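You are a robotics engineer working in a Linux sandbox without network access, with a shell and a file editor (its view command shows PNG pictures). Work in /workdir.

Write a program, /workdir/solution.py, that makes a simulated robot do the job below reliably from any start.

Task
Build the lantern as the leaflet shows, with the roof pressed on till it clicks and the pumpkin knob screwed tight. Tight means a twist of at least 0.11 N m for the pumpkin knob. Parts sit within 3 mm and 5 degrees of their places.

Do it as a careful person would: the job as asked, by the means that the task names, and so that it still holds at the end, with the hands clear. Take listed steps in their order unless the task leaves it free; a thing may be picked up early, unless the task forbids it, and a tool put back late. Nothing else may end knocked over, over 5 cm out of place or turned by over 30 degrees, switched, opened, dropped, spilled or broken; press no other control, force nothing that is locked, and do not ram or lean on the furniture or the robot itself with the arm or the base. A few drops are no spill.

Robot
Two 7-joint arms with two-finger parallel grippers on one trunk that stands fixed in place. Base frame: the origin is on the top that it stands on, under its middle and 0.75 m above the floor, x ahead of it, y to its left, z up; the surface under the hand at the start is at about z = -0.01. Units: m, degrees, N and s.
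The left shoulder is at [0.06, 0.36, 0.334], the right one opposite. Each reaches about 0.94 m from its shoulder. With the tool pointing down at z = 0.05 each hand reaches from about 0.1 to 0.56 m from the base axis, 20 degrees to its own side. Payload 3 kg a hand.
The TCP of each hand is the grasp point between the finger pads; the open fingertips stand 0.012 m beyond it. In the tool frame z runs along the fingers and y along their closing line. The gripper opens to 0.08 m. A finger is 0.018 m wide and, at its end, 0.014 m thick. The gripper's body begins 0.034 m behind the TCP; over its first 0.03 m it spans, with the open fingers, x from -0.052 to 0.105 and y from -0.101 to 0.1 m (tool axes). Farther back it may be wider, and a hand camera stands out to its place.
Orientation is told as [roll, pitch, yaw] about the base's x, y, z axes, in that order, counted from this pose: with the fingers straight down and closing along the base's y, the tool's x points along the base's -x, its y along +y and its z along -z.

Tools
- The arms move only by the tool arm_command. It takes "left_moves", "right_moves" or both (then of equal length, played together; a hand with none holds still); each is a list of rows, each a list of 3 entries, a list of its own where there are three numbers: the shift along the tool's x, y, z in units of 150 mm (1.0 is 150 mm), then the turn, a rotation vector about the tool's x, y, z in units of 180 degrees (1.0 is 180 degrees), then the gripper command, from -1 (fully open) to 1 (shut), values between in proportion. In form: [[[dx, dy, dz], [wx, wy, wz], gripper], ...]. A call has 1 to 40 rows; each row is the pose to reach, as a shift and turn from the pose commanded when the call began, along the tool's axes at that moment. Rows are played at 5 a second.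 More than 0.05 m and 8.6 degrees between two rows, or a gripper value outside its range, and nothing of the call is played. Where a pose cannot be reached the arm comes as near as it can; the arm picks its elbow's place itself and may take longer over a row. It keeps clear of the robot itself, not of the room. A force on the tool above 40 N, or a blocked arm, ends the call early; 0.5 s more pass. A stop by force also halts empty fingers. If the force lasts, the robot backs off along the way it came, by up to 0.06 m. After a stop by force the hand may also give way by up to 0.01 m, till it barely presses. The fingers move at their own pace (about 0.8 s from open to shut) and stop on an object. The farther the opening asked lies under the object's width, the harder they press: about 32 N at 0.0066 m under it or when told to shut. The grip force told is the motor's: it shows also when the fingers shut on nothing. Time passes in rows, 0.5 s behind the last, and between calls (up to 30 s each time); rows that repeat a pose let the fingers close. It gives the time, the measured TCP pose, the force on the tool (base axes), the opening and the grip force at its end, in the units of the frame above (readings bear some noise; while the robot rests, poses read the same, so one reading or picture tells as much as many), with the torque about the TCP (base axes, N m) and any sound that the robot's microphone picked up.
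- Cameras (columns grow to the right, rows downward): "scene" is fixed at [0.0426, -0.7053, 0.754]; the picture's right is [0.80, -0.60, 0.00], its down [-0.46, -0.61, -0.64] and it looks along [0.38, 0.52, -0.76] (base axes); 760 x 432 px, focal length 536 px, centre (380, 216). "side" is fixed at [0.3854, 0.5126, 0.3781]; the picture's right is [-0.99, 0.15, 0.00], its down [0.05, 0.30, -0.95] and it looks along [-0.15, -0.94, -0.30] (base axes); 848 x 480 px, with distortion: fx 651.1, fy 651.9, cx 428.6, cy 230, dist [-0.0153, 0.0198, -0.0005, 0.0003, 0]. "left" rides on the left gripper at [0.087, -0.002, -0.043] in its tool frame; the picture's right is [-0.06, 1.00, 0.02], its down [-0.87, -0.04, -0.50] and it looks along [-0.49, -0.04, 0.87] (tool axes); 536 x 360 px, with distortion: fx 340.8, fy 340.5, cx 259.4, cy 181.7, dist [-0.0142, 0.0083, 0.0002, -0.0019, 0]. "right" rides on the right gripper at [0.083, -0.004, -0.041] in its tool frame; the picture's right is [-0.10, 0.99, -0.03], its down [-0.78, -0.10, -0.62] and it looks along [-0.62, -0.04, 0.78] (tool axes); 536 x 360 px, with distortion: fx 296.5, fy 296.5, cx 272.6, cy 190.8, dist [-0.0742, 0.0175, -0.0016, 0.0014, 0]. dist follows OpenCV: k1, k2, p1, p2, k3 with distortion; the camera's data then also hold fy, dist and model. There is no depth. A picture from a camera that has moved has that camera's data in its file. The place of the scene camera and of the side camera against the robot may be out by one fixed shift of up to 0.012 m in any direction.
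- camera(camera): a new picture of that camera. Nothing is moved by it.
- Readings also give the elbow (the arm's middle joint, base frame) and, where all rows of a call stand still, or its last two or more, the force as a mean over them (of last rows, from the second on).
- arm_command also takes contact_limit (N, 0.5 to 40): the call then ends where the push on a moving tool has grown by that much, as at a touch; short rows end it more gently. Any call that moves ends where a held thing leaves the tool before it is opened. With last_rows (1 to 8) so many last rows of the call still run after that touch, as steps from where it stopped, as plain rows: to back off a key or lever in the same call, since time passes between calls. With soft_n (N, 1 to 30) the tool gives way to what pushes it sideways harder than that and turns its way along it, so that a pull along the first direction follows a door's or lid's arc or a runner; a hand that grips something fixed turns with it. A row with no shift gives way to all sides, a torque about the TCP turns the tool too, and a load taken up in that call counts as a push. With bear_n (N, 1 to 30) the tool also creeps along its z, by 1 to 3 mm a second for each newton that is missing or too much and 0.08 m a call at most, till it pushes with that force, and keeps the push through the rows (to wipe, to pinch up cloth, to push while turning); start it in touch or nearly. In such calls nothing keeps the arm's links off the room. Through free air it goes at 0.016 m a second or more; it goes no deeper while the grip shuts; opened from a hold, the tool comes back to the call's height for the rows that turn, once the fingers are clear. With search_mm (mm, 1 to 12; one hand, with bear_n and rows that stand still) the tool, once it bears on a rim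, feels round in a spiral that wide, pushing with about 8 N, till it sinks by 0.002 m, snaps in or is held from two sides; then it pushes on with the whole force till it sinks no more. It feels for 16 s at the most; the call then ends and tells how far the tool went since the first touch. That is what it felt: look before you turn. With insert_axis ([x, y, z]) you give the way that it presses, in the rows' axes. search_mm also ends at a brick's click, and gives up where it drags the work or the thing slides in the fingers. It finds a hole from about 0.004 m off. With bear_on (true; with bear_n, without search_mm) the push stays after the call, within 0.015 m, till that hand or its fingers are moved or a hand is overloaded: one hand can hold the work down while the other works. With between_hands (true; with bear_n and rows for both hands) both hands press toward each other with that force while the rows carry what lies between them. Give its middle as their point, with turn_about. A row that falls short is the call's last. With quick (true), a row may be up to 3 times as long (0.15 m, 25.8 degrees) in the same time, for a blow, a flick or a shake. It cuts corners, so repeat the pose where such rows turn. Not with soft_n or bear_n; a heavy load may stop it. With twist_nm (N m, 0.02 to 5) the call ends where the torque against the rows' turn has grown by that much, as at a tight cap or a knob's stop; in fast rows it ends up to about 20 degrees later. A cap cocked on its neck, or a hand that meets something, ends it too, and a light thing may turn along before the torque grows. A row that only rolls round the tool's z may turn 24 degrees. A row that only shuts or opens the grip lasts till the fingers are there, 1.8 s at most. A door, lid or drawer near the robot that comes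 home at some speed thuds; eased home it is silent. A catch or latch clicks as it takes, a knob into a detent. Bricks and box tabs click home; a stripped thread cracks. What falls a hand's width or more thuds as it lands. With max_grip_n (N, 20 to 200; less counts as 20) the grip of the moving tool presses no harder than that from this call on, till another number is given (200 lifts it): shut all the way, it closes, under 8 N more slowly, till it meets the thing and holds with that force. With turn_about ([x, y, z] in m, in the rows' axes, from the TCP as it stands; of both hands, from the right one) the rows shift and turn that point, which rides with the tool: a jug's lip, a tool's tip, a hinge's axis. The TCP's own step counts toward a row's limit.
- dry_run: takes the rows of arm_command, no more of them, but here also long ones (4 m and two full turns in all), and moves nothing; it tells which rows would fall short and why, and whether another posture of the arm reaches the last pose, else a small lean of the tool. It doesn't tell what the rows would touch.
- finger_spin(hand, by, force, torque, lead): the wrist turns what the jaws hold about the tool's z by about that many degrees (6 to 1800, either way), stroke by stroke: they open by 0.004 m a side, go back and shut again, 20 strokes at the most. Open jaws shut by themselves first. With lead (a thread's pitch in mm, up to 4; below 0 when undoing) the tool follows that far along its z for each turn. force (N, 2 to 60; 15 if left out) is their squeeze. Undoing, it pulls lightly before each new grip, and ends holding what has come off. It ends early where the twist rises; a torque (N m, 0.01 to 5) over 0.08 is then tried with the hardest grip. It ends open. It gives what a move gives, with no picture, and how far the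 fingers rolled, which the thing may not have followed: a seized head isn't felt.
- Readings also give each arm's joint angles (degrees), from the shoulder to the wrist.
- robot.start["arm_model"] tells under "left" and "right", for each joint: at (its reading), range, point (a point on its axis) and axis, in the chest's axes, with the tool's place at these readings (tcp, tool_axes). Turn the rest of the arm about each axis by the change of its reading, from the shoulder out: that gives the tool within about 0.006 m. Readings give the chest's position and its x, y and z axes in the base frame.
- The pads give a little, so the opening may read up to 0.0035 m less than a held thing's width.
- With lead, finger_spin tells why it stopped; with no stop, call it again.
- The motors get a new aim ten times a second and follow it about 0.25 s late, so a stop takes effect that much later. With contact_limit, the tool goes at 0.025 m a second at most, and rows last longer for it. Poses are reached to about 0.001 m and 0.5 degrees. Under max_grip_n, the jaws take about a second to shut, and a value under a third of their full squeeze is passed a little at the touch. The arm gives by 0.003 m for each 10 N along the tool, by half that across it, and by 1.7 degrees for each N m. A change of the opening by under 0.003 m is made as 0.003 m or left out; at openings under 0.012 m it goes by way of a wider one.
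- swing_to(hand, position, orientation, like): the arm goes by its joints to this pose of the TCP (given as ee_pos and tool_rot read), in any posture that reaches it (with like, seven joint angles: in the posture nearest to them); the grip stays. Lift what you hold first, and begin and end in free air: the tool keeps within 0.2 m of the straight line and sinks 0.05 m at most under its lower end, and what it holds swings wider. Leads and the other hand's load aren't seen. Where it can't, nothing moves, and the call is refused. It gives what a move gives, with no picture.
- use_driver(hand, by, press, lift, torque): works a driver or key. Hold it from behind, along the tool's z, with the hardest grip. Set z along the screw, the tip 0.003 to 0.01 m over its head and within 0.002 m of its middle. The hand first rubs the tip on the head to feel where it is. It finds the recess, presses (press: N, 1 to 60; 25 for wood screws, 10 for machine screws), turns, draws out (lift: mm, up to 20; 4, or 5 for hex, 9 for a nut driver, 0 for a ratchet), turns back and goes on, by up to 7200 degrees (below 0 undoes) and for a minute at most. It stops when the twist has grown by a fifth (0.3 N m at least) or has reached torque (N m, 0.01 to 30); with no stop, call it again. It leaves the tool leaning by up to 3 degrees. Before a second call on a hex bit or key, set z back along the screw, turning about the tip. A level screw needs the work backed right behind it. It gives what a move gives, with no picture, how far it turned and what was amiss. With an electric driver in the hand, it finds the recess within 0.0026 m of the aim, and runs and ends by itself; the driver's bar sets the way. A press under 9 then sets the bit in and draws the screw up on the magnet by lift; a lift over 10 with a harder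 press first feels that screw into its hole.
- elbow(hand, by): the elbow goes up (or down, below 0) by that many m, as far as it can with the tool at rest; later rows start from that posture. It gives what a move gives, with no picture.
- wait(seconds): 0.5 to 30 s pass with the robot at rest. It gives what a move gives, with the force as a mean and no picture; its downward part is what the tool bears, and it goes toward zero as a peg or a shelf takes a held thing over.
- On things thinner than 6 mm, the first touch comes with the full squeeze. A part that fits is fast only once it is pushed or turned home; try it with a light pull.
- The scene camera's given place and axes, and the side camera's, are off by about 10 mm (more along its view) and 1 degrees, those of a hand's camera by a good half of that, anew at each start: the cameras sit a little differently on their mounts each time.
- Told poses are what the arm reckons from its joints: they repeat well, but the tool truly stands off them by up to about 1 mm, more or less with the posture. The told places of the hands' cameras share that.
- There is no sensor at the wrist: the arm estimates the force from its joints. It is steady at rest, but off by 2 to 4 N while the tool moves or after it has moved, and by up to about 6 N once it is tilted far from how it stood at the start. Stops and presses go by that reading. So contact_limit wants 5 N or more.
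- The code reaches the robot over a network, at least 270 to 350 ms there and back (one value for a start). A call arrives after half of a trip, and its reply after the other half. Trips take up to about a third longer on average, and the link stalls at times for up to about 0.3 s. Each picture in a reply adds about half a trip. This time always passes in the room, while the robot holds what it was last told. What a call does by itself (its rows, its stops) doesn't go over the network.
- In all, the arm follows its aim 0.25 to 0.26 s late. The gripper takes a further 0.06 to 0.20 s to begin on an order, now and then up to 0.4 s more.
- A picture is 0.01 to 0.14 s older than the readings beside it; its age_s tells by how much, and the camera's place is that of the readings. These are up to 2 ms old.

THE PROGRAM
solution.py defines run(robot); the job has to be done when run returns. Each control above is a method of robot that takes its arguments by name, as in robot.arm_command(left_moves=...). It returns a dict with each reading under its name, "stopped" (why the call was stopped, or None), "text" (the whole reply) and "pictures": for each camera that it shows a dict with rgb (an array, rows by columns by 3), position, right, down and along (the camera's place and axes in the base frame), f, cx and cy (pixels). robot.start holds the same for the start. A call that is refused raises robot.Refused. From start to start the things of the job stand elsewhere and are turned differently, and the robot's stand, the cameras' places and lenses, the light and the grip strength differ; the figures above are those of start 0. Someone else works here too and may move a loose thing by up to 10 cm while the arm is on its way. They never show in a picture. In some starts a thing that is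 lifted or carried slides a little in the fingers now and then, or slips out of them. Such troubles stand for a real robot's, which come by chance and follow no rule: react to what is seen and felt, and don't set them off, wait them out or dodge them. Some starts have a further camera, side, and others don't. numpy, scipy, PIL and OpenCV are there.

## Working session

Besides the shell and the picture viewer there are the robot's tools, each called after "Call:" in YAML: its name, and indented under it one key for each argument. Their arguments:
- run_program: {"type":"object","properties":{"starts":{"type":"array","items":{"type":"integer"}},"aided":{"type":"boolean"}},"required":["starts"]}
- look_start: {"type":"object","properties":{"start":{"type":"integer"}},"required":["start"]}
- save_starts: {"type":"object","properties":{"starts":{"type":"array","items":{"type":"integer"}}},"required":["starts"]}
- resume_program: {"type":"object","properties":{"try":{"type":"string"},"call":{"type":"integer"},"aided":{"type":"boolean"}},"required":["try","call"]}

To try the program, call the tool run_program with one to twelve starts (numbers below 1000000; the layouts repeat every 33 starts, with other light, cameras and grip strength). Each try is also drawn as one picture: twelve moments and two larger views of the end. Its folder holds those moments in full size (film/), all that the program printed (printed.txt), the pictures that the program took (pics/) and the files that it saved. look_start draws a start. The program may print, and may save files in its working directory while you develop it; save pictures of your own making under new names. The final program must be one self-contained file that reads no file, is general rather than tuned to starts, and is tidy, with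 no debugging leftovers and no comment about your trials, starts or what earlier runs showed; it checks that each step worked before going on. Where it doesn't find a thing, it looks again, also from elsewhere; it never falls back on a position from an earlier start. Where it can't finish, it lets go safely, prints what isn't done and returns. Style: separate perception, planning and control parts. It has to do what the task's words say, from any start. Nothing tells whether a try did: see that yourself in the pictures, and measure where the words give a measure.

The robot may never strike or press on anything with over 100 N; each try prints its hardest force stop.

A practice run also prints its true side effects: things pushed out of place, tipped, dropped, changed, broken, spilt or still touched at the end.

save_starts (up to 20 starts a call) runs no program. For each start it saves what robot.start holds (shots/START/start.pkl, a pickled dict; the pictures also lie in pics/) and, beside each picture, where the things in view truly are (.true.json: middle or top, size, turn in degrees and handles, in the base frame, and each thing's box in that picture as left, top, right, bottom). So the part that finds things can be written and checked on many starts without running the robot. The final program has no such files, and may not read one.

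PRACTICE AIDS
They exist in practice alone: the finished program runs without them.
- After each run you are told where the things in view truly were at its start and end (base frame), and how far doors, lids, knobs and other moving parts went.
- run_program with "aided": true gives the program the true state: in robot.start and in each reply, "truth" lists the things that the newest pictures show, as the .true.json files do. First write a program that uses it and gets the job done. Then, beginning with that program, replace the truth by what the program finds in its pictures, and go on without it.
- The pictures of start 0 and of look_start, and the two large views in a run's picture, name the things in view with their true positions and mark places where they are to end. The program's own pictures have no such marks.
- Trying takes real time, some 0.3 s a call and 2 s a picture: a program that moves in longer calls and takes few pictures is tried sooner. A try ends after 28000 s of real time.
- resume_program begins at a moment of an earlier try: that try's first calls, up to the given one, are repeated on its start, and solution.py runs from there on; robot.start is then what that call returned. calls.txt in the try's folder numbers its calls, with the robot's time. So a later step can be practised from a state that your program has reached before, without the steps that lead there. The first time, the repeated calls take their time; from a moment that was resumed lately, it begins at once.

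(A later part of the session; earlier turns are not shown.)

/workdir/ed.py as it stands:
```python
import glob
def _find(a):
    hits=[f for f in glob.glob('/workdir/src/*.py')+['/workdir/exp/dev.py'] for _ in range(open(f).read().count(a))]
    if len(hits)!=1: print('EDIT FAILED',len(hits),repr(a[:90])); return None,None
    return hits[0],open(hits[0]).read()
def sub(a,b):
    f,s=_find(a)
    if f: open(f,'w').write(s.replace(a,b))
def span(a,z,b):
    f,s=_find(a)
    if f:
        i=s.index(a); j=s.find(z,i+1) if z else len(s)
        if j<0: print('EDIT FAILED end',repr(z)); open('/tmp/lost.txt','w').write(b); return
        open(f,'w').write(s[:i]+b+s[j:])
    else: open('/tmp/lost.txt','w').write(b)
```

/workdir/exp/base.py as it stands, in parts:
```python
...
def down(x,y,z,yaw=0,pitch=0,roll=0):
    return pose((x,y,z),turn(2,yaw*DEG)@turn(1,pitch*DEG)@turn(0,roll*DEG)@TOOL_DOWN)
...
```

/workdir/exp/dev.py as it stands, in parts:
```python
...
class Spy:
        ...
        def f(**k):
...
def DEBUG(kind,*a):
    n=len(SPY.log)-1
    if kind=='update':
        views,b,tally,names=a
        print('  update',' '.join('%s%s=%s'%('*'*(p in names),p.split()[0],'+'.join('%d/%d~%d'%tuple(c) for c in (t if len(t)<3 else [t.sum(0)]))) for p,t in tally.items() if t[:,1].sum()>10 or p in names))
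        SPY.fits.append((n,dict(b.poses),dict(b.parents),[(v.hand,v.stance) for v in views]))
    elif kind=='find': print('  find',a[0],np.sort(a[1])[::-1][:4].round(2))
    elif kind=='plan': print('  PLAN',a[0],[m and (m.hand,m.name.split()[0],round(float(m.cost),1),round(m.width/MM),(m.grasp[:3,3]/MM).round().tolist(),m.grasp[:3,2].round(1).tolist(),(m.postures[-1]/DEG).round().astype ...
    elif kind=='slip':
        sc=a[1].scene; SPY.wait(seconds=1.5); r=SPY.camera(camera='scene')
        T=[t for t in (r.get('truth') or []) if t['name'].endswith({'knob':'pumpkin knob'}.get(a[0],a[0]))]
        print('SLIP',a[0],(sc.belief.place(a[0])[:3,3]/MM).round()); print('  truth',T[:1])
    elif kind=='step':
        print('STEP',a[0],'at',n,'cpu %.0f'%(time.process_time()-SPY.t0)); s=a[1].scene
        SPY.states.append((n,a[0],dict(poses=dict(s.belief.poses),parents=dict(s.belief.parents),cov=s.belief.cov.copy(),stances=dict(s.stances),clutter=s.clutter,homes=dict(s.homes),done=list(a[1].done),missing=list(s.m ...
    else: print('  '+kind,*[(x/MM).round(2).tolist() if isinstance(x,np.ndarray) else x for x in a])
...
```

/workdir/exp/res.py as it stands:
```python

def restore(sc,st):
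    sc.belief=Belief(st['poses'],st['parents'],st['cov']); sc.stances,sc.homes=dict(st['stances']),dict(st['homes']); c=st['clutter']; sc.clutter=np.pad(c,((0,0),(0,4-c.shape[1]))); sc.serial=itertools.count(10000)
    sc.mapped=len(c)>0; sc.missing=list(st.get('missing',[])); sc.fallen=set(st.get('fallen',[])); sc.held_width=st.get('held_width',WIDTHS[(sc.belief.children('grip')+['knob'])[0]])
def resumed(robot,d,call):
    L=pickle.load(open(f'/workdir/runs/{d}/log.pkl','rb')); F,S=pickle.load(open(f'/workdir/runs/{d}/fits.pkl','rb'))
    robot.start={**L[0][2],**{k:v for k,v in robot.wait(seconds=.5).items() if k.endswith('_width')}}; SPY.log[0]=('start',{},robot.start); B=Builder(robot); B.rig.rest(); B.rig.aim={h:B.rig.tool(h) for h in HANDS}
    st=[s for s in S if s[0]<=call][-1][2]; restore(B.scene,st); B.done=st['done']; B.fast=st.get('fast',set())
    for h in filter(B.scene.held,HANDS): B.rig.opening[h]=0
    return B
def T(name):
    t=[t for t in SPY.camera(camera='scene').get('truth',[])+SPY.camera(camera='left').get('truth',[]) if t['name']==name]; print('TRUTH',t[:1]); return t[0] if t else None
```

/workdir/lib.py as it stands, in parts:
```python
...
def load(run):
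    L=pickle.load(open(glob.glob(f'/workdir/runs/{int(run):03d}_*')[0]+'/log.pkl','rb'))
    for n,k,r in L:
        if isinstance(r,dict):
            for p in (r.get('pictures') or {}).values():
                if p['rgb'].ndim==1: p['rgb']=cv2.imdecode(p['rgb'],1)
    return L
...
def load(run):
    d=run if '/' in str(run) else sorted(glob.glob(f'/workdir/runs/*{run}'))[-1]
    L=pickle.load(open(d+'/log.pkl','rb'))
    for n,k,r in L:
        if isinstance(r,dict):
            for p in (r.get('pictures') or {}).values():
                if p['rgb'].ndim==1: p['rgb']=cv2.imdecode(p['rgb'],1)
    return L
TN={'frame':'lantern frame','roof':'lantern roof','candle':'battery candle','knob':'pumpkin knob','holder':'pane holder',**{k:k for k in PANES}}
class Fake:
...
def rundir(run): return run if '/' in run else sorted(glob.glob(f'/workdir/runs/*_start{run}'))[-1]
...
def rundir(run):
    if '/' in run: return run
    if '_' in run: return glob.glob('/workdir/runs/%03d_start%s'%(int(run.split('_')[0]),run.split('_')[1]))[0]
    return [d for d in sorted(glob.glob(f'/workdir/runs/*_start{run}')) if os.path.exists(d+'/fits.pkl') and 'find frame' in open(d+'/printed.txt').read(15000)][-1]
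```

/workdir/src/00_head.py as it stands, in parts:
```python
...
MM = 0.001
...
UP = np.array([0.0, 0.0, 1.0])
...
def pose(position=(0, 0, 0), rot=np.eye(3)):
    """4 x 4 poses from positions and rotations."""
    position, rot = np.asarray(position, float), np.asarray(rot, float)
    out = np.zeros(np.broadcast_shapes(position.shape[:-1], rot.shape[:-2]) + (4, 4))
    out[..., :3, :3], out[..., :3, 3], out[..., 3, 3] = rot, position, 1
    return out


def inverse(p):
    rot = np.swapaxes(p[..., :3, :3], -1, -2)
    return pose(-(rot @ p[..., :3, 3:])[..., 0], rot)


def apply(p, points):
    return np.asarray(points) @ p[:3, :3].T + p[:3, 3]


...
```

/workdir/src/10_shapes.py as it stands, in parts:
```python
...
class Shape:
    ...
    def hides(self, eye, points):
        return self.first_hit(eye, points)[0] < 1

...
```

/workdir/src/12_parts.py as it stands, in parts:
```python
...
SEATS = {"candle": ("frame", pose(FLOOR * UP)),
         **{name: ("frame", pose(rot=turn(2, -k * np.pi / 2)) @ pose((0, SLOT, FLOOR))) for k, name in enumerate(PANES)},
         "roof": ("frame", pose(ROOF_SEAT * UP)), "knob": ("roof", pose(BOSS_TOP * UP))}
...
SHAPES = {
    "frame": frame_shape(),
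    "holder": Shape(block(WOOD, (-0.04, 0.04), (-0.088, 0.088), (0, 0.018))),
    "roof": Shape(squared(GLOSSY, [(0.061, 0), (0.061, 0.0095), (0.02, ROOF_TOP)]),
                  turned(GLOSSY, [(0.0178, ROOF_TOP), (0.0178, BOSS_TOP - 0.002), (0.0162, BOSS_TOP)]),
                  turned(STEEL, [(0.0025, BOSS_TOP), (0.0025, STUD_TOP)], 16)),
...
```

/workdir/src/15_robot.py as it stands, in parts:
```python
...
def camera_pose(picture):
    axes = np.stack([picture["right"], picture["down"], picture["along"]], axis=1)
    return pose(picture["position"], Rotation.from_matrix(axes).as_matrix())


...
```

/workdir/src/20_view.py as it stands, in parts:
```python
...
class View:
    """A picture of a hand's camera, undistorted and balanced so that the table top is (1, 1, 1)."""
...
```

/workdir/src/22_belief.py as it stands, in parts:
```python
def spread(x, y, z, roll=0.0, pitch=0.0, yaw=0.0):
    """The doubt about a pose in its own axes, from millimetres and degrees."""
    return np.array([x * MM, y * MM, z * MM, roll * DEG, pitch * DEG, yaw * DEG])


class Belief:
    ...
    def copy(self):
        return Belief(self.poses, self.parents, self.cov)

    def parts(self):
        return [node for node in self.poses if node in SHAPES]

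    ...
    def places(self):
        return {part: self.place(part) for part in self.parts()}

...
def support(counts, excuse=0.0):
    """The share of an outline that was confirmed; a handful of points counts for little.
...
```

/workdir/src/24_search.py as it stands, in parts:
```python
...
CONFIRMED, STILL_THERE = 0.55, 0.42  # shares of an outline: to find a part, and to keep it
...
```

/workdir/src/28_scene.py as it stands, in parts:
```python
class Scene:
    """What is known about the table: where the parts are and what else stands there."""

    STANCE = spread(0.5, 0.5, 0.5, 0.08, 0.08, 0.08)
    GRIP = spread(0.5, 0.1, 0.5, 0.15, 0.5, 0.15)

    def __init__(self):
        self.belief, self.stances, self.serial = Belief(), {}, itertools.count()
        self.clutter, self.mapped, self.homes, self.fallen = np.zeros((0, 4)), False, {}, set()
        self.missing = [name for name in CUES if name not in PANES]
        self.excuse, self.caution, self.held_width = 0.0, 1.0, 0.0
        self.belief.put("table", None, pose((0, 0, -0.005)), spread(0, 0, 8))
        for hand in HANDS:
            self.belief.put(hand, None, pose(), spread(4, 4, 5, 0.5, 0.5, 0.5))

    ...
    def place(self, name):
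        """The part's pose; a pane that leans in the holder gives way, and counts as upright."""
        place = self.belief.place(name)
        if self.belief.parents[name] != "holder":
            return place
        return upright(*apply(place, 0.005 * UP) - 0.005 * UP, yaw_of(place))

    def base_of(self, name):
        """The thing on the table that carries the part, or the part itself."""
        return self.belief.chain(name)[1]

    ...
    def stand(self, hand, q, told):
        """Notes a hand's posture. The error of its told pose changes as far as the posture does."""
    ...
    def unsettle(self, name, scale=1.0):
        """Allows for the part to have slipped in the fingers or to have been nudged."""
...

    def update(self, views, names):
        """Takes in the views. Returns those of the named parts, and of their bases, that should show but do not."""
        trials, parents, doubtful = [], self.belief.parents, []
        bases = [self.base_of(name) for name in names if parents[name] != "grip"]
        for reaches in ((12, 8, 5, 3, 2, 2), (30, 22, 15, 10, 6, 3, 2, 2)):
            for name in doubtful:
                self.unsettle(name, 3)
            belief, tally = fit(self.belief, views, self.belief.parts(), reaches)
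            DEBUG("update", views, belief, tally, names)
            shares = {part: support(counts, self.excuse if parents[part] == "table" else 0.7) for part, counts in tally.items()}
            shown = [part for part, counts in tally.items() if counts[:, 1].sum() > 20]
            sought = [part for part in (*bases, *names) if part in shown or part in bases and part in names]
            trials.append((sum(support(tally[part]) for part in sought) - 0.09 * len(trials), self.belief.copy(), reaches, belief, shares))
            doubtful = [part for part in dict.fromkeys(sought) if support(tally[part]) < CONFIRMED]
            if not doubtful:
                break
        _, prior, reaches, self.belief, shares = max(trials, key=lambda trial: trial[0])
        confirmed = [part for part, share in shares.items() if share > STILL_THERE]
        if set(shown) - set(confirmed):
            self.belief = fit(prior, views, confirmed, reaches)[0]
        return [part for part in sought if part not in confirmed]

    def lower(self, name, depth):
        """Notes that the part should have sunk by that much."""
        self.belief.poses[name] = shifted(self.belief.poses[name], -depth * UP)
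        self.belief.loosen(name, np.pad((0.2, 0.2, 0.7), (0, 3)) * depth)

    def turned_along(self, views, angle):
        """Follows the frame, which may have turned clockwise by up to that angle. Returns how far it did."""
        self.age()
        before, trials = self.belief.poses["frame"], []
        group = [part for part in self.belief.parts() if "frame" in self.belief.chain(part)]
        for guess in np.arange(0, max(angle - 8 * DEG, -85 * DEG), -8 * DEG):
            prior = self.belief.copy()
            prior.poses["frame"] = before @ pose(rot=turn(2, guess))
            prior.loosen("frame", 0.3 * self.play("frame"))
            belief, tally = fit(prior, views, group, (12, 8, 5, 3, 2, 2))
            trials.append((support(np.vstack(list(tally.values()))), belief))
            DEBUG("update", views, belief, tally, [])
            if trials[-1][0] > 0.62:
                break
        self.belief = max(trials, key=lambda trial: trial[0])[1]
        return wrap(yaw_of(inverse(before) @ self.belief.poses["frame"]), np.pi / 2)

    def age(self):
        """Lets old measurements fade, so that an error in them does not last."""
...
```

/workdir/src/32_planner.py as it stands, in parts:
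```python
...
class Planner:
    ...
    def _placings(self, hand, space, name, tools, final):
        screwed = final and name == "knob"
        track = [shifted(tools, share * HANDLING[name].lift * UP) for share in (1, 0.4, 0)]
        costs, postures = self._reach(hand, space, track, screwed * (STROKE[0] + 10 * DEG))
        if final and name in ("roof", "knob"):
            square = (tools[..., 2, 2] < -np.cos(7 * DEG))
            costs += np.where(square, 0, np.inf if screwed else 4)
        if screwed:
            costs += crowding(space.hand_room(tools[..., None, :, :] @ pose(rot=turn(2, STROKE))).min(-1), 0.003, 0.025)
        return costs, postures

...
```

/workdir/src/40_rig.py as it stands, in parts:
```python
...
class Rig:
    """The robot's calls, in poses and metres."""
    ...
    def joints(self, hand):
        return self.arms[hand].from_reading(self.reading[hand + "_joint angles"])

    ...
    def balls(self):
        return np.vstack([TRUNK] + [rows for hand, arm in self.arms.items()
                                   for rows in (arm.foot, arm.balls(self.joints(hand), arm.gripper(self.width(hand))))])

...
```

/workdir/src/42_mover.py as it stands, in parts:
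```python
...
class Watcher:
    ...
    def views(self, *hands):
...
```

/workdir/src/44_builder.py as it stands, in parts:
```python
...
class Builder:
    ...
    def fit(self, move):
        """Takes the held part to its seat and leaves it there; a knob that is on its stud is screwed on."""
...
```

```bash
cd /workdir && cp -r src old/src_042 && cat > /tmp/e.py <<'EOF'
from ed import *
span('    def update(self, views, names):', '    def lower(self, name, depth):', '''    def _second_guesses(self, doubtful):
        """Beliefs from which to look again for these parts, and how far. A held part may have slid down."""
        for name in doubtful:
            self.unsettle(name, 3)
        guesses = [(self.belief.copy(), self.FAR)]
        for sag in (0.007, 0.014, 0.021) * any(self.belief.parents[name] == "grip" for name in doubtful):
            prior = self.belief.copy()
            prior.poses["grip"] = prior.poses["grip"] @ pose(prior.place("grip")[2, :3] * (-sag, 0, -sag))
            guesses.append((prior, self.CLOSE))
        return guesses

    def update(self, views, names):
        """Takes in the views. Returns those of the named parts, and of their bases, that should show but do not."""
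        parents, guesses, trials, handicap = self.belief.parents, [(self.belief.copy(), self.CLOSE)], [], 0
        bases = [self.base_of(name) for name in names if parents[name] != "grip"]
        for prior, reaches in guesses:
            belief, tally = fit(prior, views, prior.parts(), reaches)
            DEBUG("update", views, belief, tally, names)
            shown = [part for part, counts in tally.items() if counts[:, 1].sum() > 20]
            sought = [part for part in (*bases, *names) if part in shown or part in bases and part in names]
            merit = sum(support(tally[part]) for part in sought) - handicap
            trials.append((merit, prior, reaches, belief, tally, shown, sought))
            doubtful = [part for part in dict.fromkeys(sought) if support(tally[part]) < CONFIRMED]
            if not doubtful:
                break
            if not handicap:
                handicap = 0.07 + 5 / max(20, *(tally[part][:, 1].sum() for part in doubtful))
                guesses += self._second_guesses(doubtful)
        _, prior, reaches, self.belief, tally, shown, sought = max(trials, key=lambda trial: trial[0])
        confirmed = [part for part, counts in tally.items()
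                     if support(counts, self.excuse if parents[part] == "table" else 0.7) > STILL_THERE]
        if set(shown) - set(confirmed):
            self.belief = fit(prior, views, confirmed, reaches)[0]
        DEBUG("chosen", views, self.belief)
        return [part for part in sought if part not in confirmed]

''')
sub('''    GRIP = spread(0.5, 0.1, 0.5, 0.15, 0.5, 0.15)
''','''    GRIP = spread(0.5, 0.1, 0.5, 0.15, 0.5, 0.15)
    CLOSE, FAR = (12, 8, 5, 3, 2, 2), (30, 22, 15, 10, 6, 3, 2, 2)  # how far a fit looks for edges, in pixels
''')
sub('fit(prior, views, group, (12, 8, 5, 3, 2, 2))','fit(prior, views, group, self.CLOSE)')
sub('''        if final and name in ("roof", "knob"):
''','''        if final and name == "candle":
            eyes = (inverse(self.scene.place("frame")) @ tools @ self.arms[hand].bracket)[..., :3, 3]
            costs += 2 * SHAPES["frame"].hides(0.03 * UP, eyes.reshape(-1, 3)).reshape(costs.shape)
        if final and name in ("roof", "knob"):
''')
sub('''    elif kind=='find':''','''    elif kind=='chosen': SPY.fits.append((n,dict(a[1].poses),dict(a[1].parents),[(v.hand,v.stance) for v in a[0]]))
    elif kind=='find':''')
EOF
PYTHONPATH=. python3 /tmp/e.py
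cat > t36.py <<'EOF'
"""t36.py RUN:lo-hi : replays the looks at a held part"""
from t5lib import *
r,rng=sys.argv[1].split(':'); lo,hi=map(int,rng.split('-')); d=rundir(r); L=load(d); F,S=pickle.load(open(d+'/fits.pkl','rb'))
n0,name,st=[s for s in S if s[0]<=lo][-1]; sc=Scene(); restore(sc,st); rig=Rig(Fake(L[0][2])); F={f[0]:f for f in F}; first=True
def dbg(kind,*a):
    if kind=='update': print('    ',' '.join('%s=%s'%(p.split()[0],'+'.join('%d/%d'%tuple(c[:2]) for c in a[2][p])) for p in a[3]))
lib.DEBUG=dbg
for n in [n for n in F if n0<n<=hi]:
    V=[]
    for j,(h,_) in enumerate(F[n][3]):
        k=n-len(F[n][3])+1+j; rig.reading=[r for c,_,r in L[:k] if isinstance(r,dict) and 'left_ee_pos' in r][-1]; p=L[k][2]['pictures'][h]; B=rig.arms[h].bracket
        V.append(View(p,h,sc.stand(h,rig.joints(h),camera_pose(p)@inverse(B)),B,rig.balls(),sc.belief.places()))
    s=1 if first else .3; first=False; sc.unsettle(name,s); sc.unsettle(SEATS[name][0],.2*s); sc.age(); t=time.time(); out=sc.update(V,[name,SEATS[name][0]])
    T=[t for k in range(n-len(V)+1,n+1) for t in L[k][2].get('truth') or [] if t['name']==TN[name]]
    print(n,out,'%.1fs'%(time.time()-t),T and ((np.array(T[0]['centre'])-apply(sc.belief.place(name),SHAPES[name].middle))/MM).round(1))
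EOF
python3 t36.py 41_53:340-350; python3 t36.py 41_49:90-147; python3 t36.py 41_49:200-206;  python3 t36.py 41_115:95-104
```

```text
     orange=36/87+31/76 frame=149/205+76/117
     orange=36/88+27/76 frame=149/204+77/117
     orange=61/76+37/78 frame=148/202+76/116
350 [] 0.6s [ 0.2  0.1 -3.2]
     candle=83/95+32/52 frame=277/319+184/221
95 [] 0.2s [ 0.  -0.2 -0.9]
     candle=0/0+31/39 frame=176/326+123/165
99 [] 0.2s [-0.5  0.3 -2.1]
     candle=0/0+30/38 frame=167/318+118/161
103 [] 0.2s [-0.5  0.5 -2.2]
     candle=0/0+28/38 frame=185/318+120/162
107 [] 0.2s [ 0.2 -0.2 -2.1]
     candle=0/0+29/38 frame=177/319+120/160
111 [] 0.2s [-0.4 -0.2 -2.1]
     candle=0/0+27/37 frame=179/320+120/161
115 [] 0.2s [ 0.2  0.5 -3.1]
     candle=0/0+27/38 frame=175/321+120/163
119 [] 0.2s [ 0.2 -0.  -2.4]
     candle=0/0+18/29 frame=156/308+108/157
     candle=0/0+20/31 frame=170/309+109/159
123 [] 0.4s [ 0.3  0.  -3. ]
     candle=0/0+29/39 frame=183/325+125/165
127 [] 0.2s [ 0.2  0.  -1.8]
     candle=0/0+28/39 frame=207/324+122/165
131 [] 0.2s [-0.4  0.2 -1.6]
     candle=0/0+27/35 frame=158/317+121/163
135 [] 0.2s [-0.4 -0.3 -2.7]
     candle=0/0+20/35 frame=172/321+120/163
     candle=0/0+23/34 frame=181/321+121/162
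139 [] 0.4s [ 0.3  0.3 -4.9]
     candle=0/0+19/25 frame=181/313+114/159
143 [] 0.2s [ 0.3 -0.1 -4.3]
     candle=0/0+17/25 frame=151/309+108/155
147 [] 0.2s [-0.1  0.4 -4.7]
     yellow=82/92+70/82 frame=274/283+145/179
205 [] 0.4s [-0.3 -0.1 -1.2]
     candle=77/100+30/46 frame=225/271+175/208
91 [] 0.2s [-0.3 -0.6  0.2]
     candle=0/0+30/36 frame=183/317+119/157
95 [] 0.2s [-0.6  0.5 -0.6]
     candle=0/0+31/37 frame=178/320+112/147
99 [] 0.2s [-0.5 -0.1 -0.5]
     candle=0/0+22/35 frame=163/308+98/135
103 [] 0.2s [ 0.4  0.2 -0.5]
```

```bash
cd /workdir && cat > /tmp/e.py <<'EOF'
from ed import *
sub('''            if not doubtful:
                break
            if not handicap:
''','''            if doubtful and not handicap:
''')
EOF
PYTHONPATH=. python3 /tmp/e.py; python3 t36.py 41_53:340-350; python3 t36.py 41_53:353-360; ./mk exp/dev.py && echo built
```

```text
     orange=36/87+31/76 frame=149/205+76/117
     orange=36/88+27/76 frame=149/204+77/117
     orange=61/76+37/78 frame=148/202+76/116
     orange=66/77+67/78 frame=148/199+76/116
     orange=65/77+67/78 frame=149/199+76/117
350 [] 1.1s [-0.   0.3  0.1]
     orange=38/87+31/75 frame=151/207+81/118
     orange=35/87+32/75 frame=151/207+81/119
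     orange=44/82+69/78 frame=151/207+81/117
     orange=42/82+71/78 frame=150/206+81/117
     orange=41/82+70/78 frame=151/206+81/117
360 [] 1.0s [ 0.5  0.4 -0.4]
built
```

Call:
run_program:
  starts: [148,181,214,152,175,136,134,135,139,140,143,145]
  aided: true

```text
start 148: the program ran to its end; ended at 2087 s after 1093 calls; force stops 0; side effects: none; picture: runs/042_start148/film.png
truly, at the start (base frame, m): lantern frame middle [0.248, -0.222, 0.04], turned -66.0 degrees; battery candle middle [0.07, -0.231, 0.03], turned -66.0 degrees; orange pane middle [0.151, 0.012, 0.039], turned 83.0 degrees; green pane middle [0.197, 0.007, 0.039], turned -97.0 degrees; purple pane middle [0.288, -0.005, 0.039], turned -97.0 degrees; yellow pane middle [0.247, 0.0, 0.039], turned 83.0 degrees; lantern roof middle [0.307, -0.422, 0.025], turned -9.0 degrees; pumpkin knob middle [0.139, -0.474, 0.009], turned 54.0 degrees; skeleton arm middle [0.192, -0.564, 0.09], turned -96.0 degrees; skeleton arm middle [0.148, -0.56, 0.09], turned -96.0 degrees; thumb knob middle [0.463, 0.047, 0.014], turned 72.0 degrees; lantern leaflet middle [0.524, -0.28, 0.127], turned -96.0 degrees; limb holder middle [0.147, -0.564, 0.029], turned -96.0 degrees; skeleton leg middle [0.074, -0.532, 0.039], turned -96.0 degrees; skeleton leaflet middle [0.319, -0.76, 0.127], turned -104.0 degrees; skeleton leg middle [0.068, -0.579, 0.039], turned -96.0 degrees
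truly, at the end (base frame, m): lantern frame middle [0.247, -0.222, 0.04], turned -71.0 degrees; battery candle middle [0.248, -0.222, 0.044], turned -92.0 degrees; orange pane middle [0.202, -0.238, 0.047], turned -70.0 degrees; green pane middle [0.263, -0.267, 0.047], turned -160.0 degrees; purple pane middle [0.293, -0.205, 0.047], turned -70.0 degrees; yellow pane middle [0.231, -0.177, 0.047], turned 19.0 degrees; lantern roof middle [0.247, -0.222, 0.11], turned 110.0 degrees; pumpkin knob middle [0.247, -0.222, 0.147], turned 76.0 degrees; pane holder middle [0.262, -0.002, 0.003], turned -97.0 degrees; lantern leaflet middle [0.524, -0.28, 0.127], turned -96.0 degrees; skull middle [-0.054, -0.516, 0.017], turned -106.0 degrees; skeleton leg middle [0.08, -0.53, 0.039], turned -99.0 degrees; skeleton arm middle [0.197, -0.568, 0.09], turned -99.0 degrees; skeleton arm middle [0.153, -0.562, 0.09], turned -99.0 degrees; thumb knob middle [0.463, 0.047, 0.014], turned 72.0 degrees; limb holder middle [0.152, -0.565, 0.029], turned -99.0 degrees

start 181: the program ran to its end; ended at 2218 s after 1179 calls; force stops 0; side effects: none; picture: runs/042_start181/film.png
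truly, at the start (base frame, m): lantern frame middle [0.248, -0.222, 0.045], turned -66.0 degrees; battery candle middle [0.07, -0.231, 0.035], turned -66.0 degrees; orange pane middle [0.151, 0.012, 0.044], turned 83.0 degrees; green pane middle [0.197, 0.007, 0.044], turned -97.0 degrees; purple pane middle [0.288, -0.005, 0.044], turned -97.0 degrees; yellow pane middle [0.247, 0.0, 0.044], turned 83.0 degrees; lantern roof middle [0.307, -0.422, 0.03], turned -9.0 degrees; pumpkin knob middle [0.139, -0.474, 0.014], turned 54.0 degrees; thumb knob middle [0.463, 0.047, 0.019], turned 72.0 degrees; skeleton arm middle [0.192, -0.564, 0.095], turned -96.0 degrees; lantern leaflet middle [0.524, -0.28, 0.132], turned -96.0 degrees; skeleton leaflet middle [0.319, -0.76, 0.132], turned -104.0 degrees; skeleton arm middle [0.148, -0.56, 0.095], turned -96.0 degrees; limb holder middle [0.147, -0.564, 0.034], turned -96.0 degrees; sweet dish middle [0.467, 0.23, 0.014], turned 94.0 degrees; skeleton leg middle [0.073, -0.532, 0.044], turned -96.0 degrees
truly, at the end (base frame, m): lantern frame middle [0.248, -0.222, 0.045], turned -73.0 degrees; battery candle middle [0.248, -0.222, 0.049], turned -84.0 degrees; orange pane middle [0.202, -0.236, 0.052], turned -73.0 degrees; green pane middle [0.262, -0.267, 0.052], turned -163.0 degrees; purple pane middle [0.294, -0.207, 0.052], turned -73.0 degrees; yellow pane middle [0.233, -0.175, 0.052], turned 17.0 degrees; lantern roof middle [0.248, -0.222, 0.115], turned 17.0 degrees; pumpkin knob middle [0.248, -0.222, 0.152], turned 42.0 degrees; pane holder middle [0.261, -0.001, 0.008], turned -97.0 degrees; lantern leaflet middle [0.524, -0.28, 0.132], turned -96.0 degrees; skull middle [-0.054, -0.516, 0.022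], turned -106.0 degrees; skeleton leg middle [0.073, -0.532, 0.044], turned -96.0 degrees; thumb knob middle [0.463, 0.047, 0.019], turned 72.0 degrees; limb holder middle [0.147, -0.564, 0.034], turned -96.0 degrees; skeleton leg middle [0.068, -0.579, 0.044], turned -96.0 degrees; green spider leg middle [0.239, 0.169, 0.032], turned -96.0 degrees

start 214: the program ran to its end; ended at 1461 s after 828 calls; force stops 0; side effects: none; picture: runs/042_start214/film.png
truly, at the start (base frame, m): lantern frame middle [0.248, -0.222, 0.042], turned -66.0 degrees; battery candle middle [0.07, -0.231, 0.032], turned -66.0 degrees; orange pane middle [0.151, 0.012, 0.041], turned 83.0 degrees; green pane middle [0.197, 0.007, 0.041], turned -97.0 degrees; purple pane middle [0.288, -0.005, 0.041], turned -97.0 degrees; yellow pane middle [0.247, 0.0, 0.041], turned 83.0 degrees; lantern roof middle [0.307, -0.422, 0.027], turned -9.0 degrees; pumpkin knob middle [0.139, -0.474, 0.011], turned 54.0 degrees; lantern leaflet middle [0.524, -0.28, 0.129], turned -96.0 degrees; thumb knob middle [0.463, 0.047, 0.016], turned 72.0 degrees; skeleton arm middle [0.192, -0.564, 0.092], turned -96.0 degrees; skeleton leaflet middle [0.319, -0.76, 0.129], turned -104.0 degrees; skeleton arm middle [0.148, -0.56, 0.092], turned -96.0 degrees; limb holder middle [0.147, -0.564, 0.031], turned -96.0 degrees; green spider leg middle [0.365, 0.155, 0.029], turned -96.0 degrees
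truly, at the end (base frame, m): lantern frame middle [0.247, -0.222, 0.042], turned -72.0 degrees; battery candle middle [0.247, -0.222, 0.046], turned -122.0 degrees; orange pane middle [0.202, -0.238, 0.049], turned -71.0 degrees; green pane middle [0.263, -0.268, 0.049], turned -161.0 degrees; purple pane middle [0.293, -0.206, 0.049], turned -71.0 degrees; yellow pane middle [0.232, -0.177, 0.049], turned 19.0 degrees; lantern roof middle [0.247, -0.222, 0.112], turned 18.0 degrees; pumpkin knob middle [0.247, -0.222, 0.149], turned 44.0 degrees; pane holder middle [0.261, -0.002, 0.005], turned -97.0 degrees; lantern leaflet middle [0.524, -0.28, 0.129], turned -96.0 degrees; skeleton arm middle [0.192, -0.564, 0.092], turned -96.0 degrees; skeleton arm middle [0.148, -0.56, 0.092], turned -96.0 degrees; skull middle [-0.054, -0.516, 0.019], turned -106.0 degrees; skeleton leg middle [0.073, -0.532, 0.041], turned -96.0 degrees; thumb knob middle [0.463, 0.047, 0.016], turned 72.0 degrees; limb holder middle [0.147, -0.564, 0.031], turned -96.0 degrees

start 152: the program ran to its end; ended at 1433 s after 853 calls; force stops 0; side effects: none; picture: runs/042_start152/film.png
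truly, at the start (base frame, m): lantern frame middle [0.301, -0.258, 0.045], turned -101.0 degrees; battery candle middle [0.266, -0.371, 0.035], turned 13.0 degrees; orange pane middle [0.159, -0.047, 0.044], turned 76.0 degrees; green pane middle [0.293, -0.08, 0.044], turned -104.0 degrees; purple pane middle [0.204, -0.058, 0.044], turned -104.0 degrees; yellow pane middle [0.253, -0.07, 0.044], turned 76.0 degrees; lantern roof middle [0.292, -0.474, 0.03], turned -86.0 degrees; pumpkin knob middle [0.077, -0.473, 0.014], turned -33.0 degrees; skeleton arm middle [0.266, -0.631, 0.095], turned -83.0 degrees; skeleton arm middle [0.223, -0.636, 0.095], turned -83.0 degrees; skeleton leaflet middle [0.483, -0.738, 0.132], turned -97.0 degrees; lantern leaflet middle [0.559, -0.286, 0.132], turned -89.0 degrees; limb holder middle [0.223, -0.64, 0.034], turned -83.0 degrees; skeleton leg middle [0.144, -0.626, 0.044], turned -83.0 degrees; thumb knob middle [0.317, 0.028, 0.019], turned 137.0 degrees; sweet dish middle [0.37, 0.163, 0.014], turned 97.0 degrees
truly, at the end (base frame, m): lantern frame middle [0.301, -0.258, 0.045], turned -107.0 degrees; battery candle middle [0.301, -0.258, 0.049], turned 11.0 degrees; orange pane middle [0.288, -0.305, 0.052], turned 164.0 degrees; green pane middle [0.347, -0.272, 0.052], turned -106.0 degrees; purple pane middle [0.314, -0.212, 0.052], turned 164.0 degrees; yellow pane middle [0.255, -0.245, 0.052], turned 74.0 degrees; lantern roof middle [0.301, -0.258, 0.115], turned -16.0 degrees; pumpkin knob middle [0.301, -0.258, 0.152], turned -155.0 degrees; pane holder middle [0.269, -0.073, 0.008], turned -103.0 degrees; lantern leaflet middle [0.559, -0.286, 0.132], turned -89.0 degrees; green spider leg middle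 [0.149, 0.094, 0.032], turned -83.0 degrees; thumb knob middle [0.317, 0.028, 0.019], turned 137.0 degrees; green spider leg middle [0.191, 0.099, 0.032], turned -83.0 degrees; green spider leg middle [0.233, 0.104, 0.032], turned -83.0 degrees; green spider leg middle [0.274, 0.109, 0.032], turned -83.0 degrees; green leg holder middle [0.208, 0.129, 0.012], turned -83.0 degrees

start 175: the program ran to its end; ended at 1401 s after 850 calls; force stops 0; side effects: none; picture: runs/042_start175/film.png
truly, at the start (base frame, m): lantern frame middle [0.357, -0.206, 0.046], turned -120.0 degrees; battery candle middle [0.125, -0.452, 0.035], turned -62.0 degrees; orange pane middle [0.341, -0.033, 0.044], turned 87.0 degrees; green pane middle [0.433, -0.038, 0.044], turned -93.0 degrees; purple pane middle [0.392, -0.036, 0.044], turned 87.0 degrees; yellow pane middle [0.295, -0.031, 0.044], turned -93.0 degrees; lantern roof middle [0.347, -0.378, 0.031], turned 101.0 degrees; pumpkin knob middle [0.184, -0.254, 0.014], turned -102.0 degrees; lantern leaflet middle [0.584, -0.275, 0.132], turned -88.0 degrees; pane holder middle [0.366, -0.034, 0.009], turned -93.0 degrees; thumb knob middle [0.377, 0.14, 0.019], turned 112.0 degrees; skeleton arm middle [0.268, -0.571, 0.095], turned -87.0 degrees; green spider leg middle [0.329, 0.166, 0.032], turned -87.0 degrees; sweet dish middle [0.429, 0.213, 0.014], turned 93.0 degrees; green spider leg middle [0.287, 0.164, 0.032], turned -87.0 degrees; skeleton arm middle [0.224, -0.573, 0.095], turned -87.0 degrees
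truly, at the end (base frame, m): lantern frame middle [0.357, -0.206, 0.046], turned -125.0 degrees; battery candle middle [0.357, -0.206, 0.049], turned -25.0 degrees; orange pane middle [0.329, -0.245, 0.052], turned 145.0 degrees; green pane middle [0.397, -0.233, 0.052], turned -125.0 degrees; purple pane middle [0.385, -0.166, 0.052], turned 145.0 degrees; yellow pane middle [0.318, -0.178, 0.052], turned -125.0 degrees; lantern roof middle [0.357, -0.206, 0.116], turned -35.0 degrees; pumpkin knob middle [0.357, -0.206, 0.153], turned -6.0 degrees; lantern leaflet middle [0.584, -0.275, 0.132], turned -88.0 degrees; pane holder middle [0.366, -0.034, 0.009], turned -93.0 degrees; green spider leg middle [0.204, 0.16, 0.032], turned -87.0 degrees; green spider leg middle [0.246, 0.162, 0.032], turned -87.0 degrees; thumb knob middle [0.377, 0.14, 0.019], turned 112.0 degrees; skeleton arm middle [0.268, -0.571, 0.095], turned -87.0 degrees; green spider leg middle [0.287, 0.164, 0.032], turned -87.0 degrees; green spider leg middle [0.329, 0.166, 0.032], turned -87.0 degrees

start 136: the program ran to its end; ended at 1253 s after 751 calls; force stops 0; side effects: none; picture: runs/042_start136/film.png
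truly, at the start (base frame, m): lantern frame middle [0.303, -0.341, 0.039], turned 154.0 degrees; battery candle middle [0.123, -0.211, 0.028], turned -148.0 degrees; orange pane middle [0.38, -0.154, 0.037], turned 64.0 degrees; green pane middle [0.297, -0.114, 0.037], turned -116.0 degrees; purple pane middle [0.255, -0.094, 0.037], turned -116.0 degrees; yellow pane middle [0.342, -0.136, 0.037], turned 64.0 degrees; lantern roof middle [0.319, -0.567, 0.024], turned -111.0 degrees; pumpkin knob middle [0.117, -0.459, 0.007], turned 154.0 degrees; thumb knob middle [0.463, -0.077, 0.012], turned 128.0 degrees; lantern leaflet middle [0.537, -0.37, 0.125], turned -90.0 degrees; sweet dish middle [0.456, 0.093, 0.007], turned 94.0 degrees; green spider leg middle [0.355, 0.027, 0.025], turned -96.0 degrees; spider leaflet middle [0.62, 0.223, 0.125], turned -89.0 degrees; green spider leg middle [0.313, 0.031, 0.025], turned -96.0 degrees; pane holder middle [0.32, -0.125, 0.002], turned -116.0 degrees; green spider leg middle [0.271, 0.036, 0.025], turned -96.0 degrees
truly, at the end (base frame, m): lantern frame middle [0.304, -0.34, 0.039], turned 145.0 degrees; battery candle middle [0.303, -0.341, 0.042], turned 102.0 degrees; orange pane middle [0.277, -0.38, 0.045], turned -35.0 degrees; green pane middle [0.344, -0.368, 0.045], turned -125.0 degrees; purple pane middle [0.331, -0.3, 0.045], turned -35.0 degrees; yellow pane middle [0.264, -0.314, 0.045], turned -125.0 degrees; lantern roof middle [0.304, -0.34, 0.109], turned -125.0 degrees; pumpkin knob middle [0.304, -0.34, 0.146], turned -136.0 degrees; skeleton arm middle [0.179, -0.692, 0.088], turned -96.0 degrees; skeleton arm middle [0.136, -0.688, 0.088], turned -96.0 degrees; lantern leaflet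 middle [0.537, -0.37, 0.125], turned -90.0 degrees; limb holder middle [0.135, -0.691, 0.028], turned -96.0 degrees; pane holder middle [0.319, -0.125, 0.002], turned -116.0 degrees; skeleton leg middle [0.061, -0.659, 0.037], turned -96.0 degrees; skeleton leg middle [0.056, -0.707, 0.037], turned -96.0 degrees; skeleton leaflet middle [0.361, -0.863, 0.125], turned -121.0 degrees

start 134: the program ran to its end; ended at 1086 s after 708 calls; force stops 0; side effects: none; picture: runs/042_start134/film.png
truly, at the start (base frame, m): lantern frame middle [0.328, -0.143, 0.044], turned -30.0 degrees; battery candle middle [0.143, -0.075, 0.033], turned 46.0 degrees; orange pane middle [0.27, 0.025, 0.042], turned 84.0 degrees; green pane middle [0.366, 0.015, 0.042], turned 84.0 degrees; purple pane middle [0.407, 0.01, 0.042], turned -96.0 degrees; yellow pane middle [0.316, 0.02, 0.042], turned -96.0 degrees; lantern roof middle [0.332, -0.311, 0.029], turned -100.0 degrees; pumpkin knob middle [0.176, -0.197, 0.012], turned 163.0 degrees; skeleton arm middle [0.316, -0.529, 0.093], turned -84.0 degrees; lantern leaflet middle [0.593, -0.085, 0.13], turned -77.0 degrees; skeleton leaflet middle [0.527, -0.667, 0.13], turned -79.0 degrees; skeleton arm middle [0.272, -0.533, 0.093], turned -84.0 degrees; limb holder middle [0.272, -0.537, 0.033], turned -84.0 degrees; thumb knob middle [0.417, 0.125, 0.017], turned 98.0 degrees; skeleton leg middle [0.194, -0.521, 0.042], turned -84.0 degrees; skeleton leg middle [0.199, -0.569, 0.042], turned -84.0 degrees
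truly, at the end (base frame, m): lantern frame middle [0.327, -0.144, 0.044], turned -37.0 degrees; battery candle middle [0.327, -0.145, 0.047], turned -115.0 degrees; orange pane middle [0.299, -0.182, 0.05], turned 144.0 degrees; green pane middle [0.366, -0.173, 0.05], turned 53.0 degrees; purple pane middle [0.356, -0.106, 0.05], turned -37.0 degrees; yellow pane middle [0.288, -0.116, 0.05], turned -127.0 degrees; lantern roof middle [0.327, -0.144, 0.114], turned 143.0 degrees; pumpkin knob middle [0.327, -0.144, 0.151], turned 171.0 degrees; pane holder middle [0.341, 0.018, 0.007], turned -96.0 degrees; lantern leaflet middle [0.593, -0.085, 0.13], turned -77.0 degrees; thumb knob middle [0.417, 0.125, 0.017], turned 98.0 degrees; green spider leg middle [0.211, 0.198, 0.03], turned -84.0 degrees; green spider leg middle [0.253, 0.203, 0.03], turned -84.0 degrees; green spider leg middle [0.295, 0.207, 0.03], turned -84.0 degrees; green spider leg middle [0.337, 0.211, 0.03], turned -84.0 degrees; skull middle [0.108, -0.506, 0.021], turned -113.0 degrees

start 135: the program ran to its end; ended at 1141 s after 701 calls; force stops 0; side effects: none; picture: runs/042_start135/film.png
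truly, at the start (base frame, m): lantern frame middle [0.296, -0.17, 0.042], turned 77.0 degrees; battery candle middle [0.126, -0.217, 0.031], turned 129.0 degrees; orange pane middle [0.374, -0.391, 0.04], turned 94.0 degrees; green pane middle [0.237, -0.401, 0.04], turned -86.0 degrees; purple pane middle [0.333, -0.394, 0.04], turned 94.0 degrees; yellow pane middle [0.283, -0.398, 0.04], turned -86.0 degrees; lantern roof middle [0.244, -0.01, 0.027], turned 94.0 degrees; pumpkin knob middle [0.156, -0.127, 0.01], turned 156.0 degrees; lantern leaflet middle [0.541, -0.267, 0.128], turned -91.0 degrees; thumb knob middle [0.421, 0.07, 0.015], turned 35.0 degrees; skeleton arm middle [0.191, -0.557, 0.091], turned -96.0 degrees; skeleton arm middle [0.147, -0.553, 0.091], turned -96.0 degrees; skeleton leaflet middle [0.397, -0.75, 0.128], turned -46.0 degrees; pane holder middle [0.308, -0.396, 0.005], turned -86.0 degrees; green spider leg middle [0.364, 0.162, 0.028], turned -96.0 degrees; sweet dish middle [0.472, 0.219, 0.01], turned 101.0 degrees
truly, at the end (base frame, m): lantern frame middle [0.296, -0.169, 0.042], turned 72.0 degrees; battery candle middle [0.296, -0.169, 0.045], turned 156.0 degrees; orange pane middle [0.28, -0.215, 0.048], turned -18.0 degrees; green pane middle [0.342, -0.184, 0.048], turned 72.0 degrees; purple pane middle [0.31, -0.123, 0.048], turned 162.0 degrees; yellow pane middle [0.25, -0.155, 0.048], turned -108.0 degrees; lantern roof middle [0.296, -0.169, 0.112], turned 162.0 degrees; pumpkin knob middle [0.296, -0.169, 0.149], turned 47.0 degrees; lantern leaflet middle [0.541, -0.267, 0.128], turned -91.0 degrees; pane holder middle [0.331, -0.394, 0.005], turned -86.0 degrees; thumb knob middle [0.421, 0.07, 0.015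], turned 35.0 degrees; skeleton arm middle [0.191, -0.557, 0.091], turned -96.0 degrees; skeleton arm middle [0.147, -0.553, 0.091], turned -96.0 degrees; green spider leg middle [0.322, 0.167, 0.028], turned -96.0 degrees; green spider leg middle [0.364, 0.162, 0.028], turned -96.0 degrees; green spider leg middle [0.281, 0.171, 0.028], turned -96.0 degrees

start 139: the program ran to its end; ended at 1491 s after 863 calls; force stops 0; side effects: none; picture: runs/042_start139/film.png
truly, at the start (base frame, m): lantern frame middle [0.314, -0.271, 0.036], turned -94.0 degrees; battery candle middle [0.175, -0.244, 0.026], turned -42.0 degrees; orange pane middle [0.328, -0.017, 0.035], turned 120.0 degrees; green pane middle [0.248, -0.063, 0.035], turned -60.0 degrees; purple pane middle [0.292, -0.038, 0.035], turned 120.0 degrees; yellow pane middle [0.208, -0.086, 0.035], turned -60.0 degrees; lantern roof middle [0.298, -0.439, 0.021], turned -88.0 degrees; pumpkin knob middle [0.162, -0.45, 0.005], turned -123.0 degrees; thumb knob middle [0.454, 0.043, 0.01], turned 99.0 degrees; lantern leaflet middle [0.569, -0.221, 0.123], turned -88.0 degrees; sweet dish middle [0.427, 0.134, 0.005], turned 88.0 degrees; green spider leg middle [0.331, 0.101, 0.023], turned -90.0 degrees; green spider leg middle [0.289, 0.102, 0.023], turned -90.0 degrees; skeleton arm middle [0.23, -0.632, 0.086], turned -90.0 degrees; pane holder middle [0.27, -0.05, -0.001], turned -60.0 degrees; green spider leg middle [0.247, 0.102, 0.023], turned -90.0 degrees
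truly, at the end (base frame, m): lantern frame middle [0.316, -0.271, 0.036], turned -102.0 degrees; battery candle middle [0.316, -0.271, 0.04], turned -55.0 degrees; orange pane middle [0.268, -0.261, 0.043], turned -102.0 degrees; green pane middle [0.306, -0.318, 0.043], turned 168.0 degrees; purple pane middle [0.363, -0.281, 0.043], turned 78.0 degrees; yellow pane middle [0.326, -0.224, 0.043], turned 168.0 degrees; lantern roof middle [0.316, -0.271, 0.106], turned -102.0 degrees; pumpkin knob middle [0.316, -0.271, 0.143], turned -46.0 degrees; lantern leaflet middle [0.569, -0.221, 0.123], turned -88.0 degrees; pane holder middle [0.272, -0.049, -0.001], turned -60.0 degrees; skeleton arm middle [0.23, -0.632, 0.086], turned -90.0 degrees; skeleton arm middle [0.186, -0.632, 0.086], turned -90.0 degrees; limb holder middle [0.185, -0.635, 0.025], turned -90.0 degrees; skeleton leaflet middle [0.434, -0.816, 0.123], turned -133.0 degrees; thumb knob middle [0.454, 0.043, 0.01], turned 99.0 degrees; skeleton leg middle [0.109, -0.611, 0.035], turned -90.0 degrees

start 140: the program ran to its end; ended at 1116 s after 698 calls; force stops 0; side effects: none; picture: runs/042_start140/film.png
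truly, at the start (base frame, m): lantern frame middle [0.303, -0.141, 0.044], turned 98.0 degrees; battery candle middle [0.078, -0.141, 0.033], turned -23.0 degrees; orange pane middle [0.237, -0.009, 0.042], turned 97.0 degrees; green pane middle [0.374, 0.007, 0.042], turned -83.0 degrees; purple pane middle [0.333, 0.002, 0.042], turned 97.0 degrees; yellow pane middle [0.28, -0.004, 0.042], turned -83.0 degrees; lantern roof middle [0.338, -0.4, 0.029], turned 178.0 degrees; pumpkin knob middle [0.169, -0.209, 0.012], turned -137.0 degrees; lantern leaflet middle [0.57, -0.097, 0.13], turned -80.0 degrees; skeleton arm middle [0.303, -0.553, 0.093], turned -85.0 degrees; skeleton leaflet middle [0.506, -0.683, 0.13], turned -78.0 degrees; skeleton arm middle [0.259, -0.557, 0.093], turned -85.0 degrees; limb holder middle [0.259, -0.561, 0.033], turned -85.0 degrees; thumb knob middle [0.366, 0.096, 0.017], turned 110.0 degrees; pane holder middle [0.308, -0.001, 0.007], turned -83.0 degrees; green spider leg middle [0.328, 0.186, 0.03], turned -85.0 degrees
truly, at the end (base frame, m): lantern frame middle [0.303, -0.14, 0.044], turned 87.0 degrees; battery candle middle [0.302, -0.14, 0.047], turned -173.0 degrees; orange pane middle [0.254, -0.138, 0.05], turned 87.0 degrees; green pane middle [0.3, -0.188, 0.05], turned 177.0 degrees; purple pane middle [0.351, -0.142, 0.05], turned 87.0 degrees; yellow pane middle [0.304, -0.092, 0.05], turned 177.0 degrees; lantern roof middle [0.303, -0.14, 0.114], turned -3.0 degrees; pumpkin knob middle [0.303, -0.14, 0.15], turned 85.0 degrees; pane holder middle [0.308, -0.001, 0.007], turned -83.0 degrees; lantern leaflet middle [0.57, -0.097, 0.13], turned -80.0 degrees; thumb knob middle [0.366, 0.096, 0.017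], turned 110.0 degrees; green spider leg middle [0.203, 0.174, 0.03], turned -85.0 degrees; green spider leg middle [0.245, 0.178, 0.03], turned -85.0 degrees; green spider leg middle [0.286, 0.182, 0.03], turned -85.0 degrees; green spider leg middle [0.328, 0.186, 0.03], turned -85.0 degrees; green leg holder middle [0.263, 0.209, 0.01], turned -85.0 degrees

start 143: the program ran to its end; ended at 1120 s after 693 calls; force stops 0; side effects: none; picture: runs/042_start143/film.png
truly, at the start (base frame, m): lantern frame middle [0.321, -0.126, 0.042], turned 6.0 degrees; battery candle middle [0.209, -0.137, 0.032], turned -135.0 degrees; orange pane middle [0.368, 0.053, 0.041], turned -79.0 degrees; green pane middle [0.409, 0.061, 0.041], turned -79.0 degrees; purple pane middle [0.273, 0.035, 0.041], turned -79.0 degrees; yellow pane middle [0.319, 0.043, 0.041], turned -79.0 degrees; lantern roof middle [0.356, -0.291, 0.027], turned 18.0 degrees; pumpkin knob middle [0.204, -0.346, 0.011], turned 164.0 degrees; skeleton arm middle [0.28, -0.527, 0.092], turned -87.0 degrees; lantern leaflet middle [0.569, -0.094, 0.129], turned -89.0 degrees; skeleton leaflet middle [0.458, -0.648, 0.129], turned -89.0 degrees; skeleton arm middle [0.236, -0.53, 0.092], turned -87.0 degrees; limb holder middle [0.236, -0.534, 0.031], turned -87.0 degrees; thumb knob middle [0.389, 0.167, 0.016], turned 116.0 degrees; skeleton leg middle [0.158, -0.515, 0.041], turned -87.0 degrees; pane holder middle [0.343, 0.048, 0.005], turned -79.0 degrees
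truly, at the end (base frame, m): lantern frame middle [0.32, -0.126, 0.042], turned -4.0 degrees; battery candle middle [0.319, -0.125, 0.046], turned 41.0 degrees; orange pane middle [0.271, -0.123, 0.049], turned -94.0 degrees; green pane middle [0.316, -0.174, 0.049], turned 176.0 degrees; purple pane middle [0.368, -0.129, 0.049], turned -94.0 degrees; yellow pane middle [0.323, -0.077, 0.049], turned 176.0 degrees; lantern roof middle [0.32, -0.126, 0.112], turned 86.0 degrees; pumpkin knob middle [0.32, -0.126, 0.149], turned 146.0 degrees; pane holder middle [0.343, 0.048, 0.005], turned -79.0 degrees; lantern leaflet middle [0.569, -0.094, 0.129], turned -89.0 degrees; thumb knob middle [0.389, 0.167, 0.016], turned 116.0 degrees; skull middle [0.061, -0.503, 0.019], turned -28.0 degrees; green spider leg middle [0.289, 0.208, 0.029], turned -87.0 degrees; green spider leg middle [0.331, 0.211, 0.029], turned -87.0 degrees; skeleton leg middle [0.158, -0.515, 0.041], turned -87.0 degrees; green spider leg middle [0.247, 0.206, 0.029], turned -87.0 degrees

start 145: the program ran to its end; ended at 1358 s after 797 calls; force stops 0; side effects: none; picture: runs/042_start145/film.png
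truly, at the start (base frame, m): lantern frame middle [0.344, -0.138, 0.044], turned -159.0 degrees; battery candle middle [0.216, -0.283, 0.034], turned 149.0 degrees; orange pane middle [0.179, 0.047, 0.043], turned 86.0 degrees; green pane middle [0.133, 0.05, 0.043], turned -94.0 degrees; purple pane middle [0.229, 0.044, 0.043], turned 86.0 degrees; yellow pane middle [0.27, 0.041, 0.043], turned -94.0 degrees; lantern roof middle [0.35, -0.302, 0.029], turned -1.0 degrees; pumpkin knob middle [0.256, -0.189, 0.013], turned -92.0 degrees; lantern leaflet middle [0.583, -0.105, 0.131], turned -81.0 degrees; skeleton leaflet middle [0.475, -0.668, 0.131], turned -90.0 degrees; skeleton arm middle [0.277, -0.496, 0.094], turned -84.0 degrees; thumb knob middle [0.412, 0.148, 0.018], turned 115.0 degrees; skeleton arm middle [0.233, -0.501, 0.094], turned -84.0 degrees; limb holder middle [0.233, -0.505, 0.033], turned -84.0 degrees; stone tomb middle [0.254, -0.676, 0.087], turned -55.0 degrees; green spider leg middle [0.297, 0.243, 0.031], turned -84.0 degrees
truly, at the end (base frame, m): lantern frame middle [0.343, -0.138, 0.044], turned -172.0 degrees; battery candle middle [0.343, -0.138, 0.048], turned 82.0 degrees; orange pane middle [0.295, -0.145, 0.051], turned -82.0 degrees; green pane middle [0.35, -0.186, 0.051], turned -172.0 degrees; purple pane middle [0.39, -0.131, 0.051], turned 98.0 degrees; yellow pane middle [0.335, -0.09, 0.051], turned -172.0 degrees; lantern roof middle [0.343, -0.138, 0.114], turned 98.0 degrees; pumpkin knob middle [0.343, -0.138, 0.151], turned 96.0 degrees; thumb knob middle [0.412, 0.148, 0.018], turned 115.0 degrees; lantern leaflet middle [0.583, -0.105, 0.131], turned -81.0 degrees; pane holder middle [0.204,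 0.046, 0.007], turned -94.0 degrees; green spider leg middle [0.297, 0.243, 0.031], turned -84.0 degrees; green spider leg middle [0.255, 0.239, 0.031], turned -84.0 degrees; sweet dish middle [0.391, 0.314, 0.013], turned 60.0 degrees; green spider leg middle [0.213, 0.235, 0.031], turned -84.0 degrees; skeleton arm middle [0.277, -0.496, 0.094], turned -84.0 degrees
```

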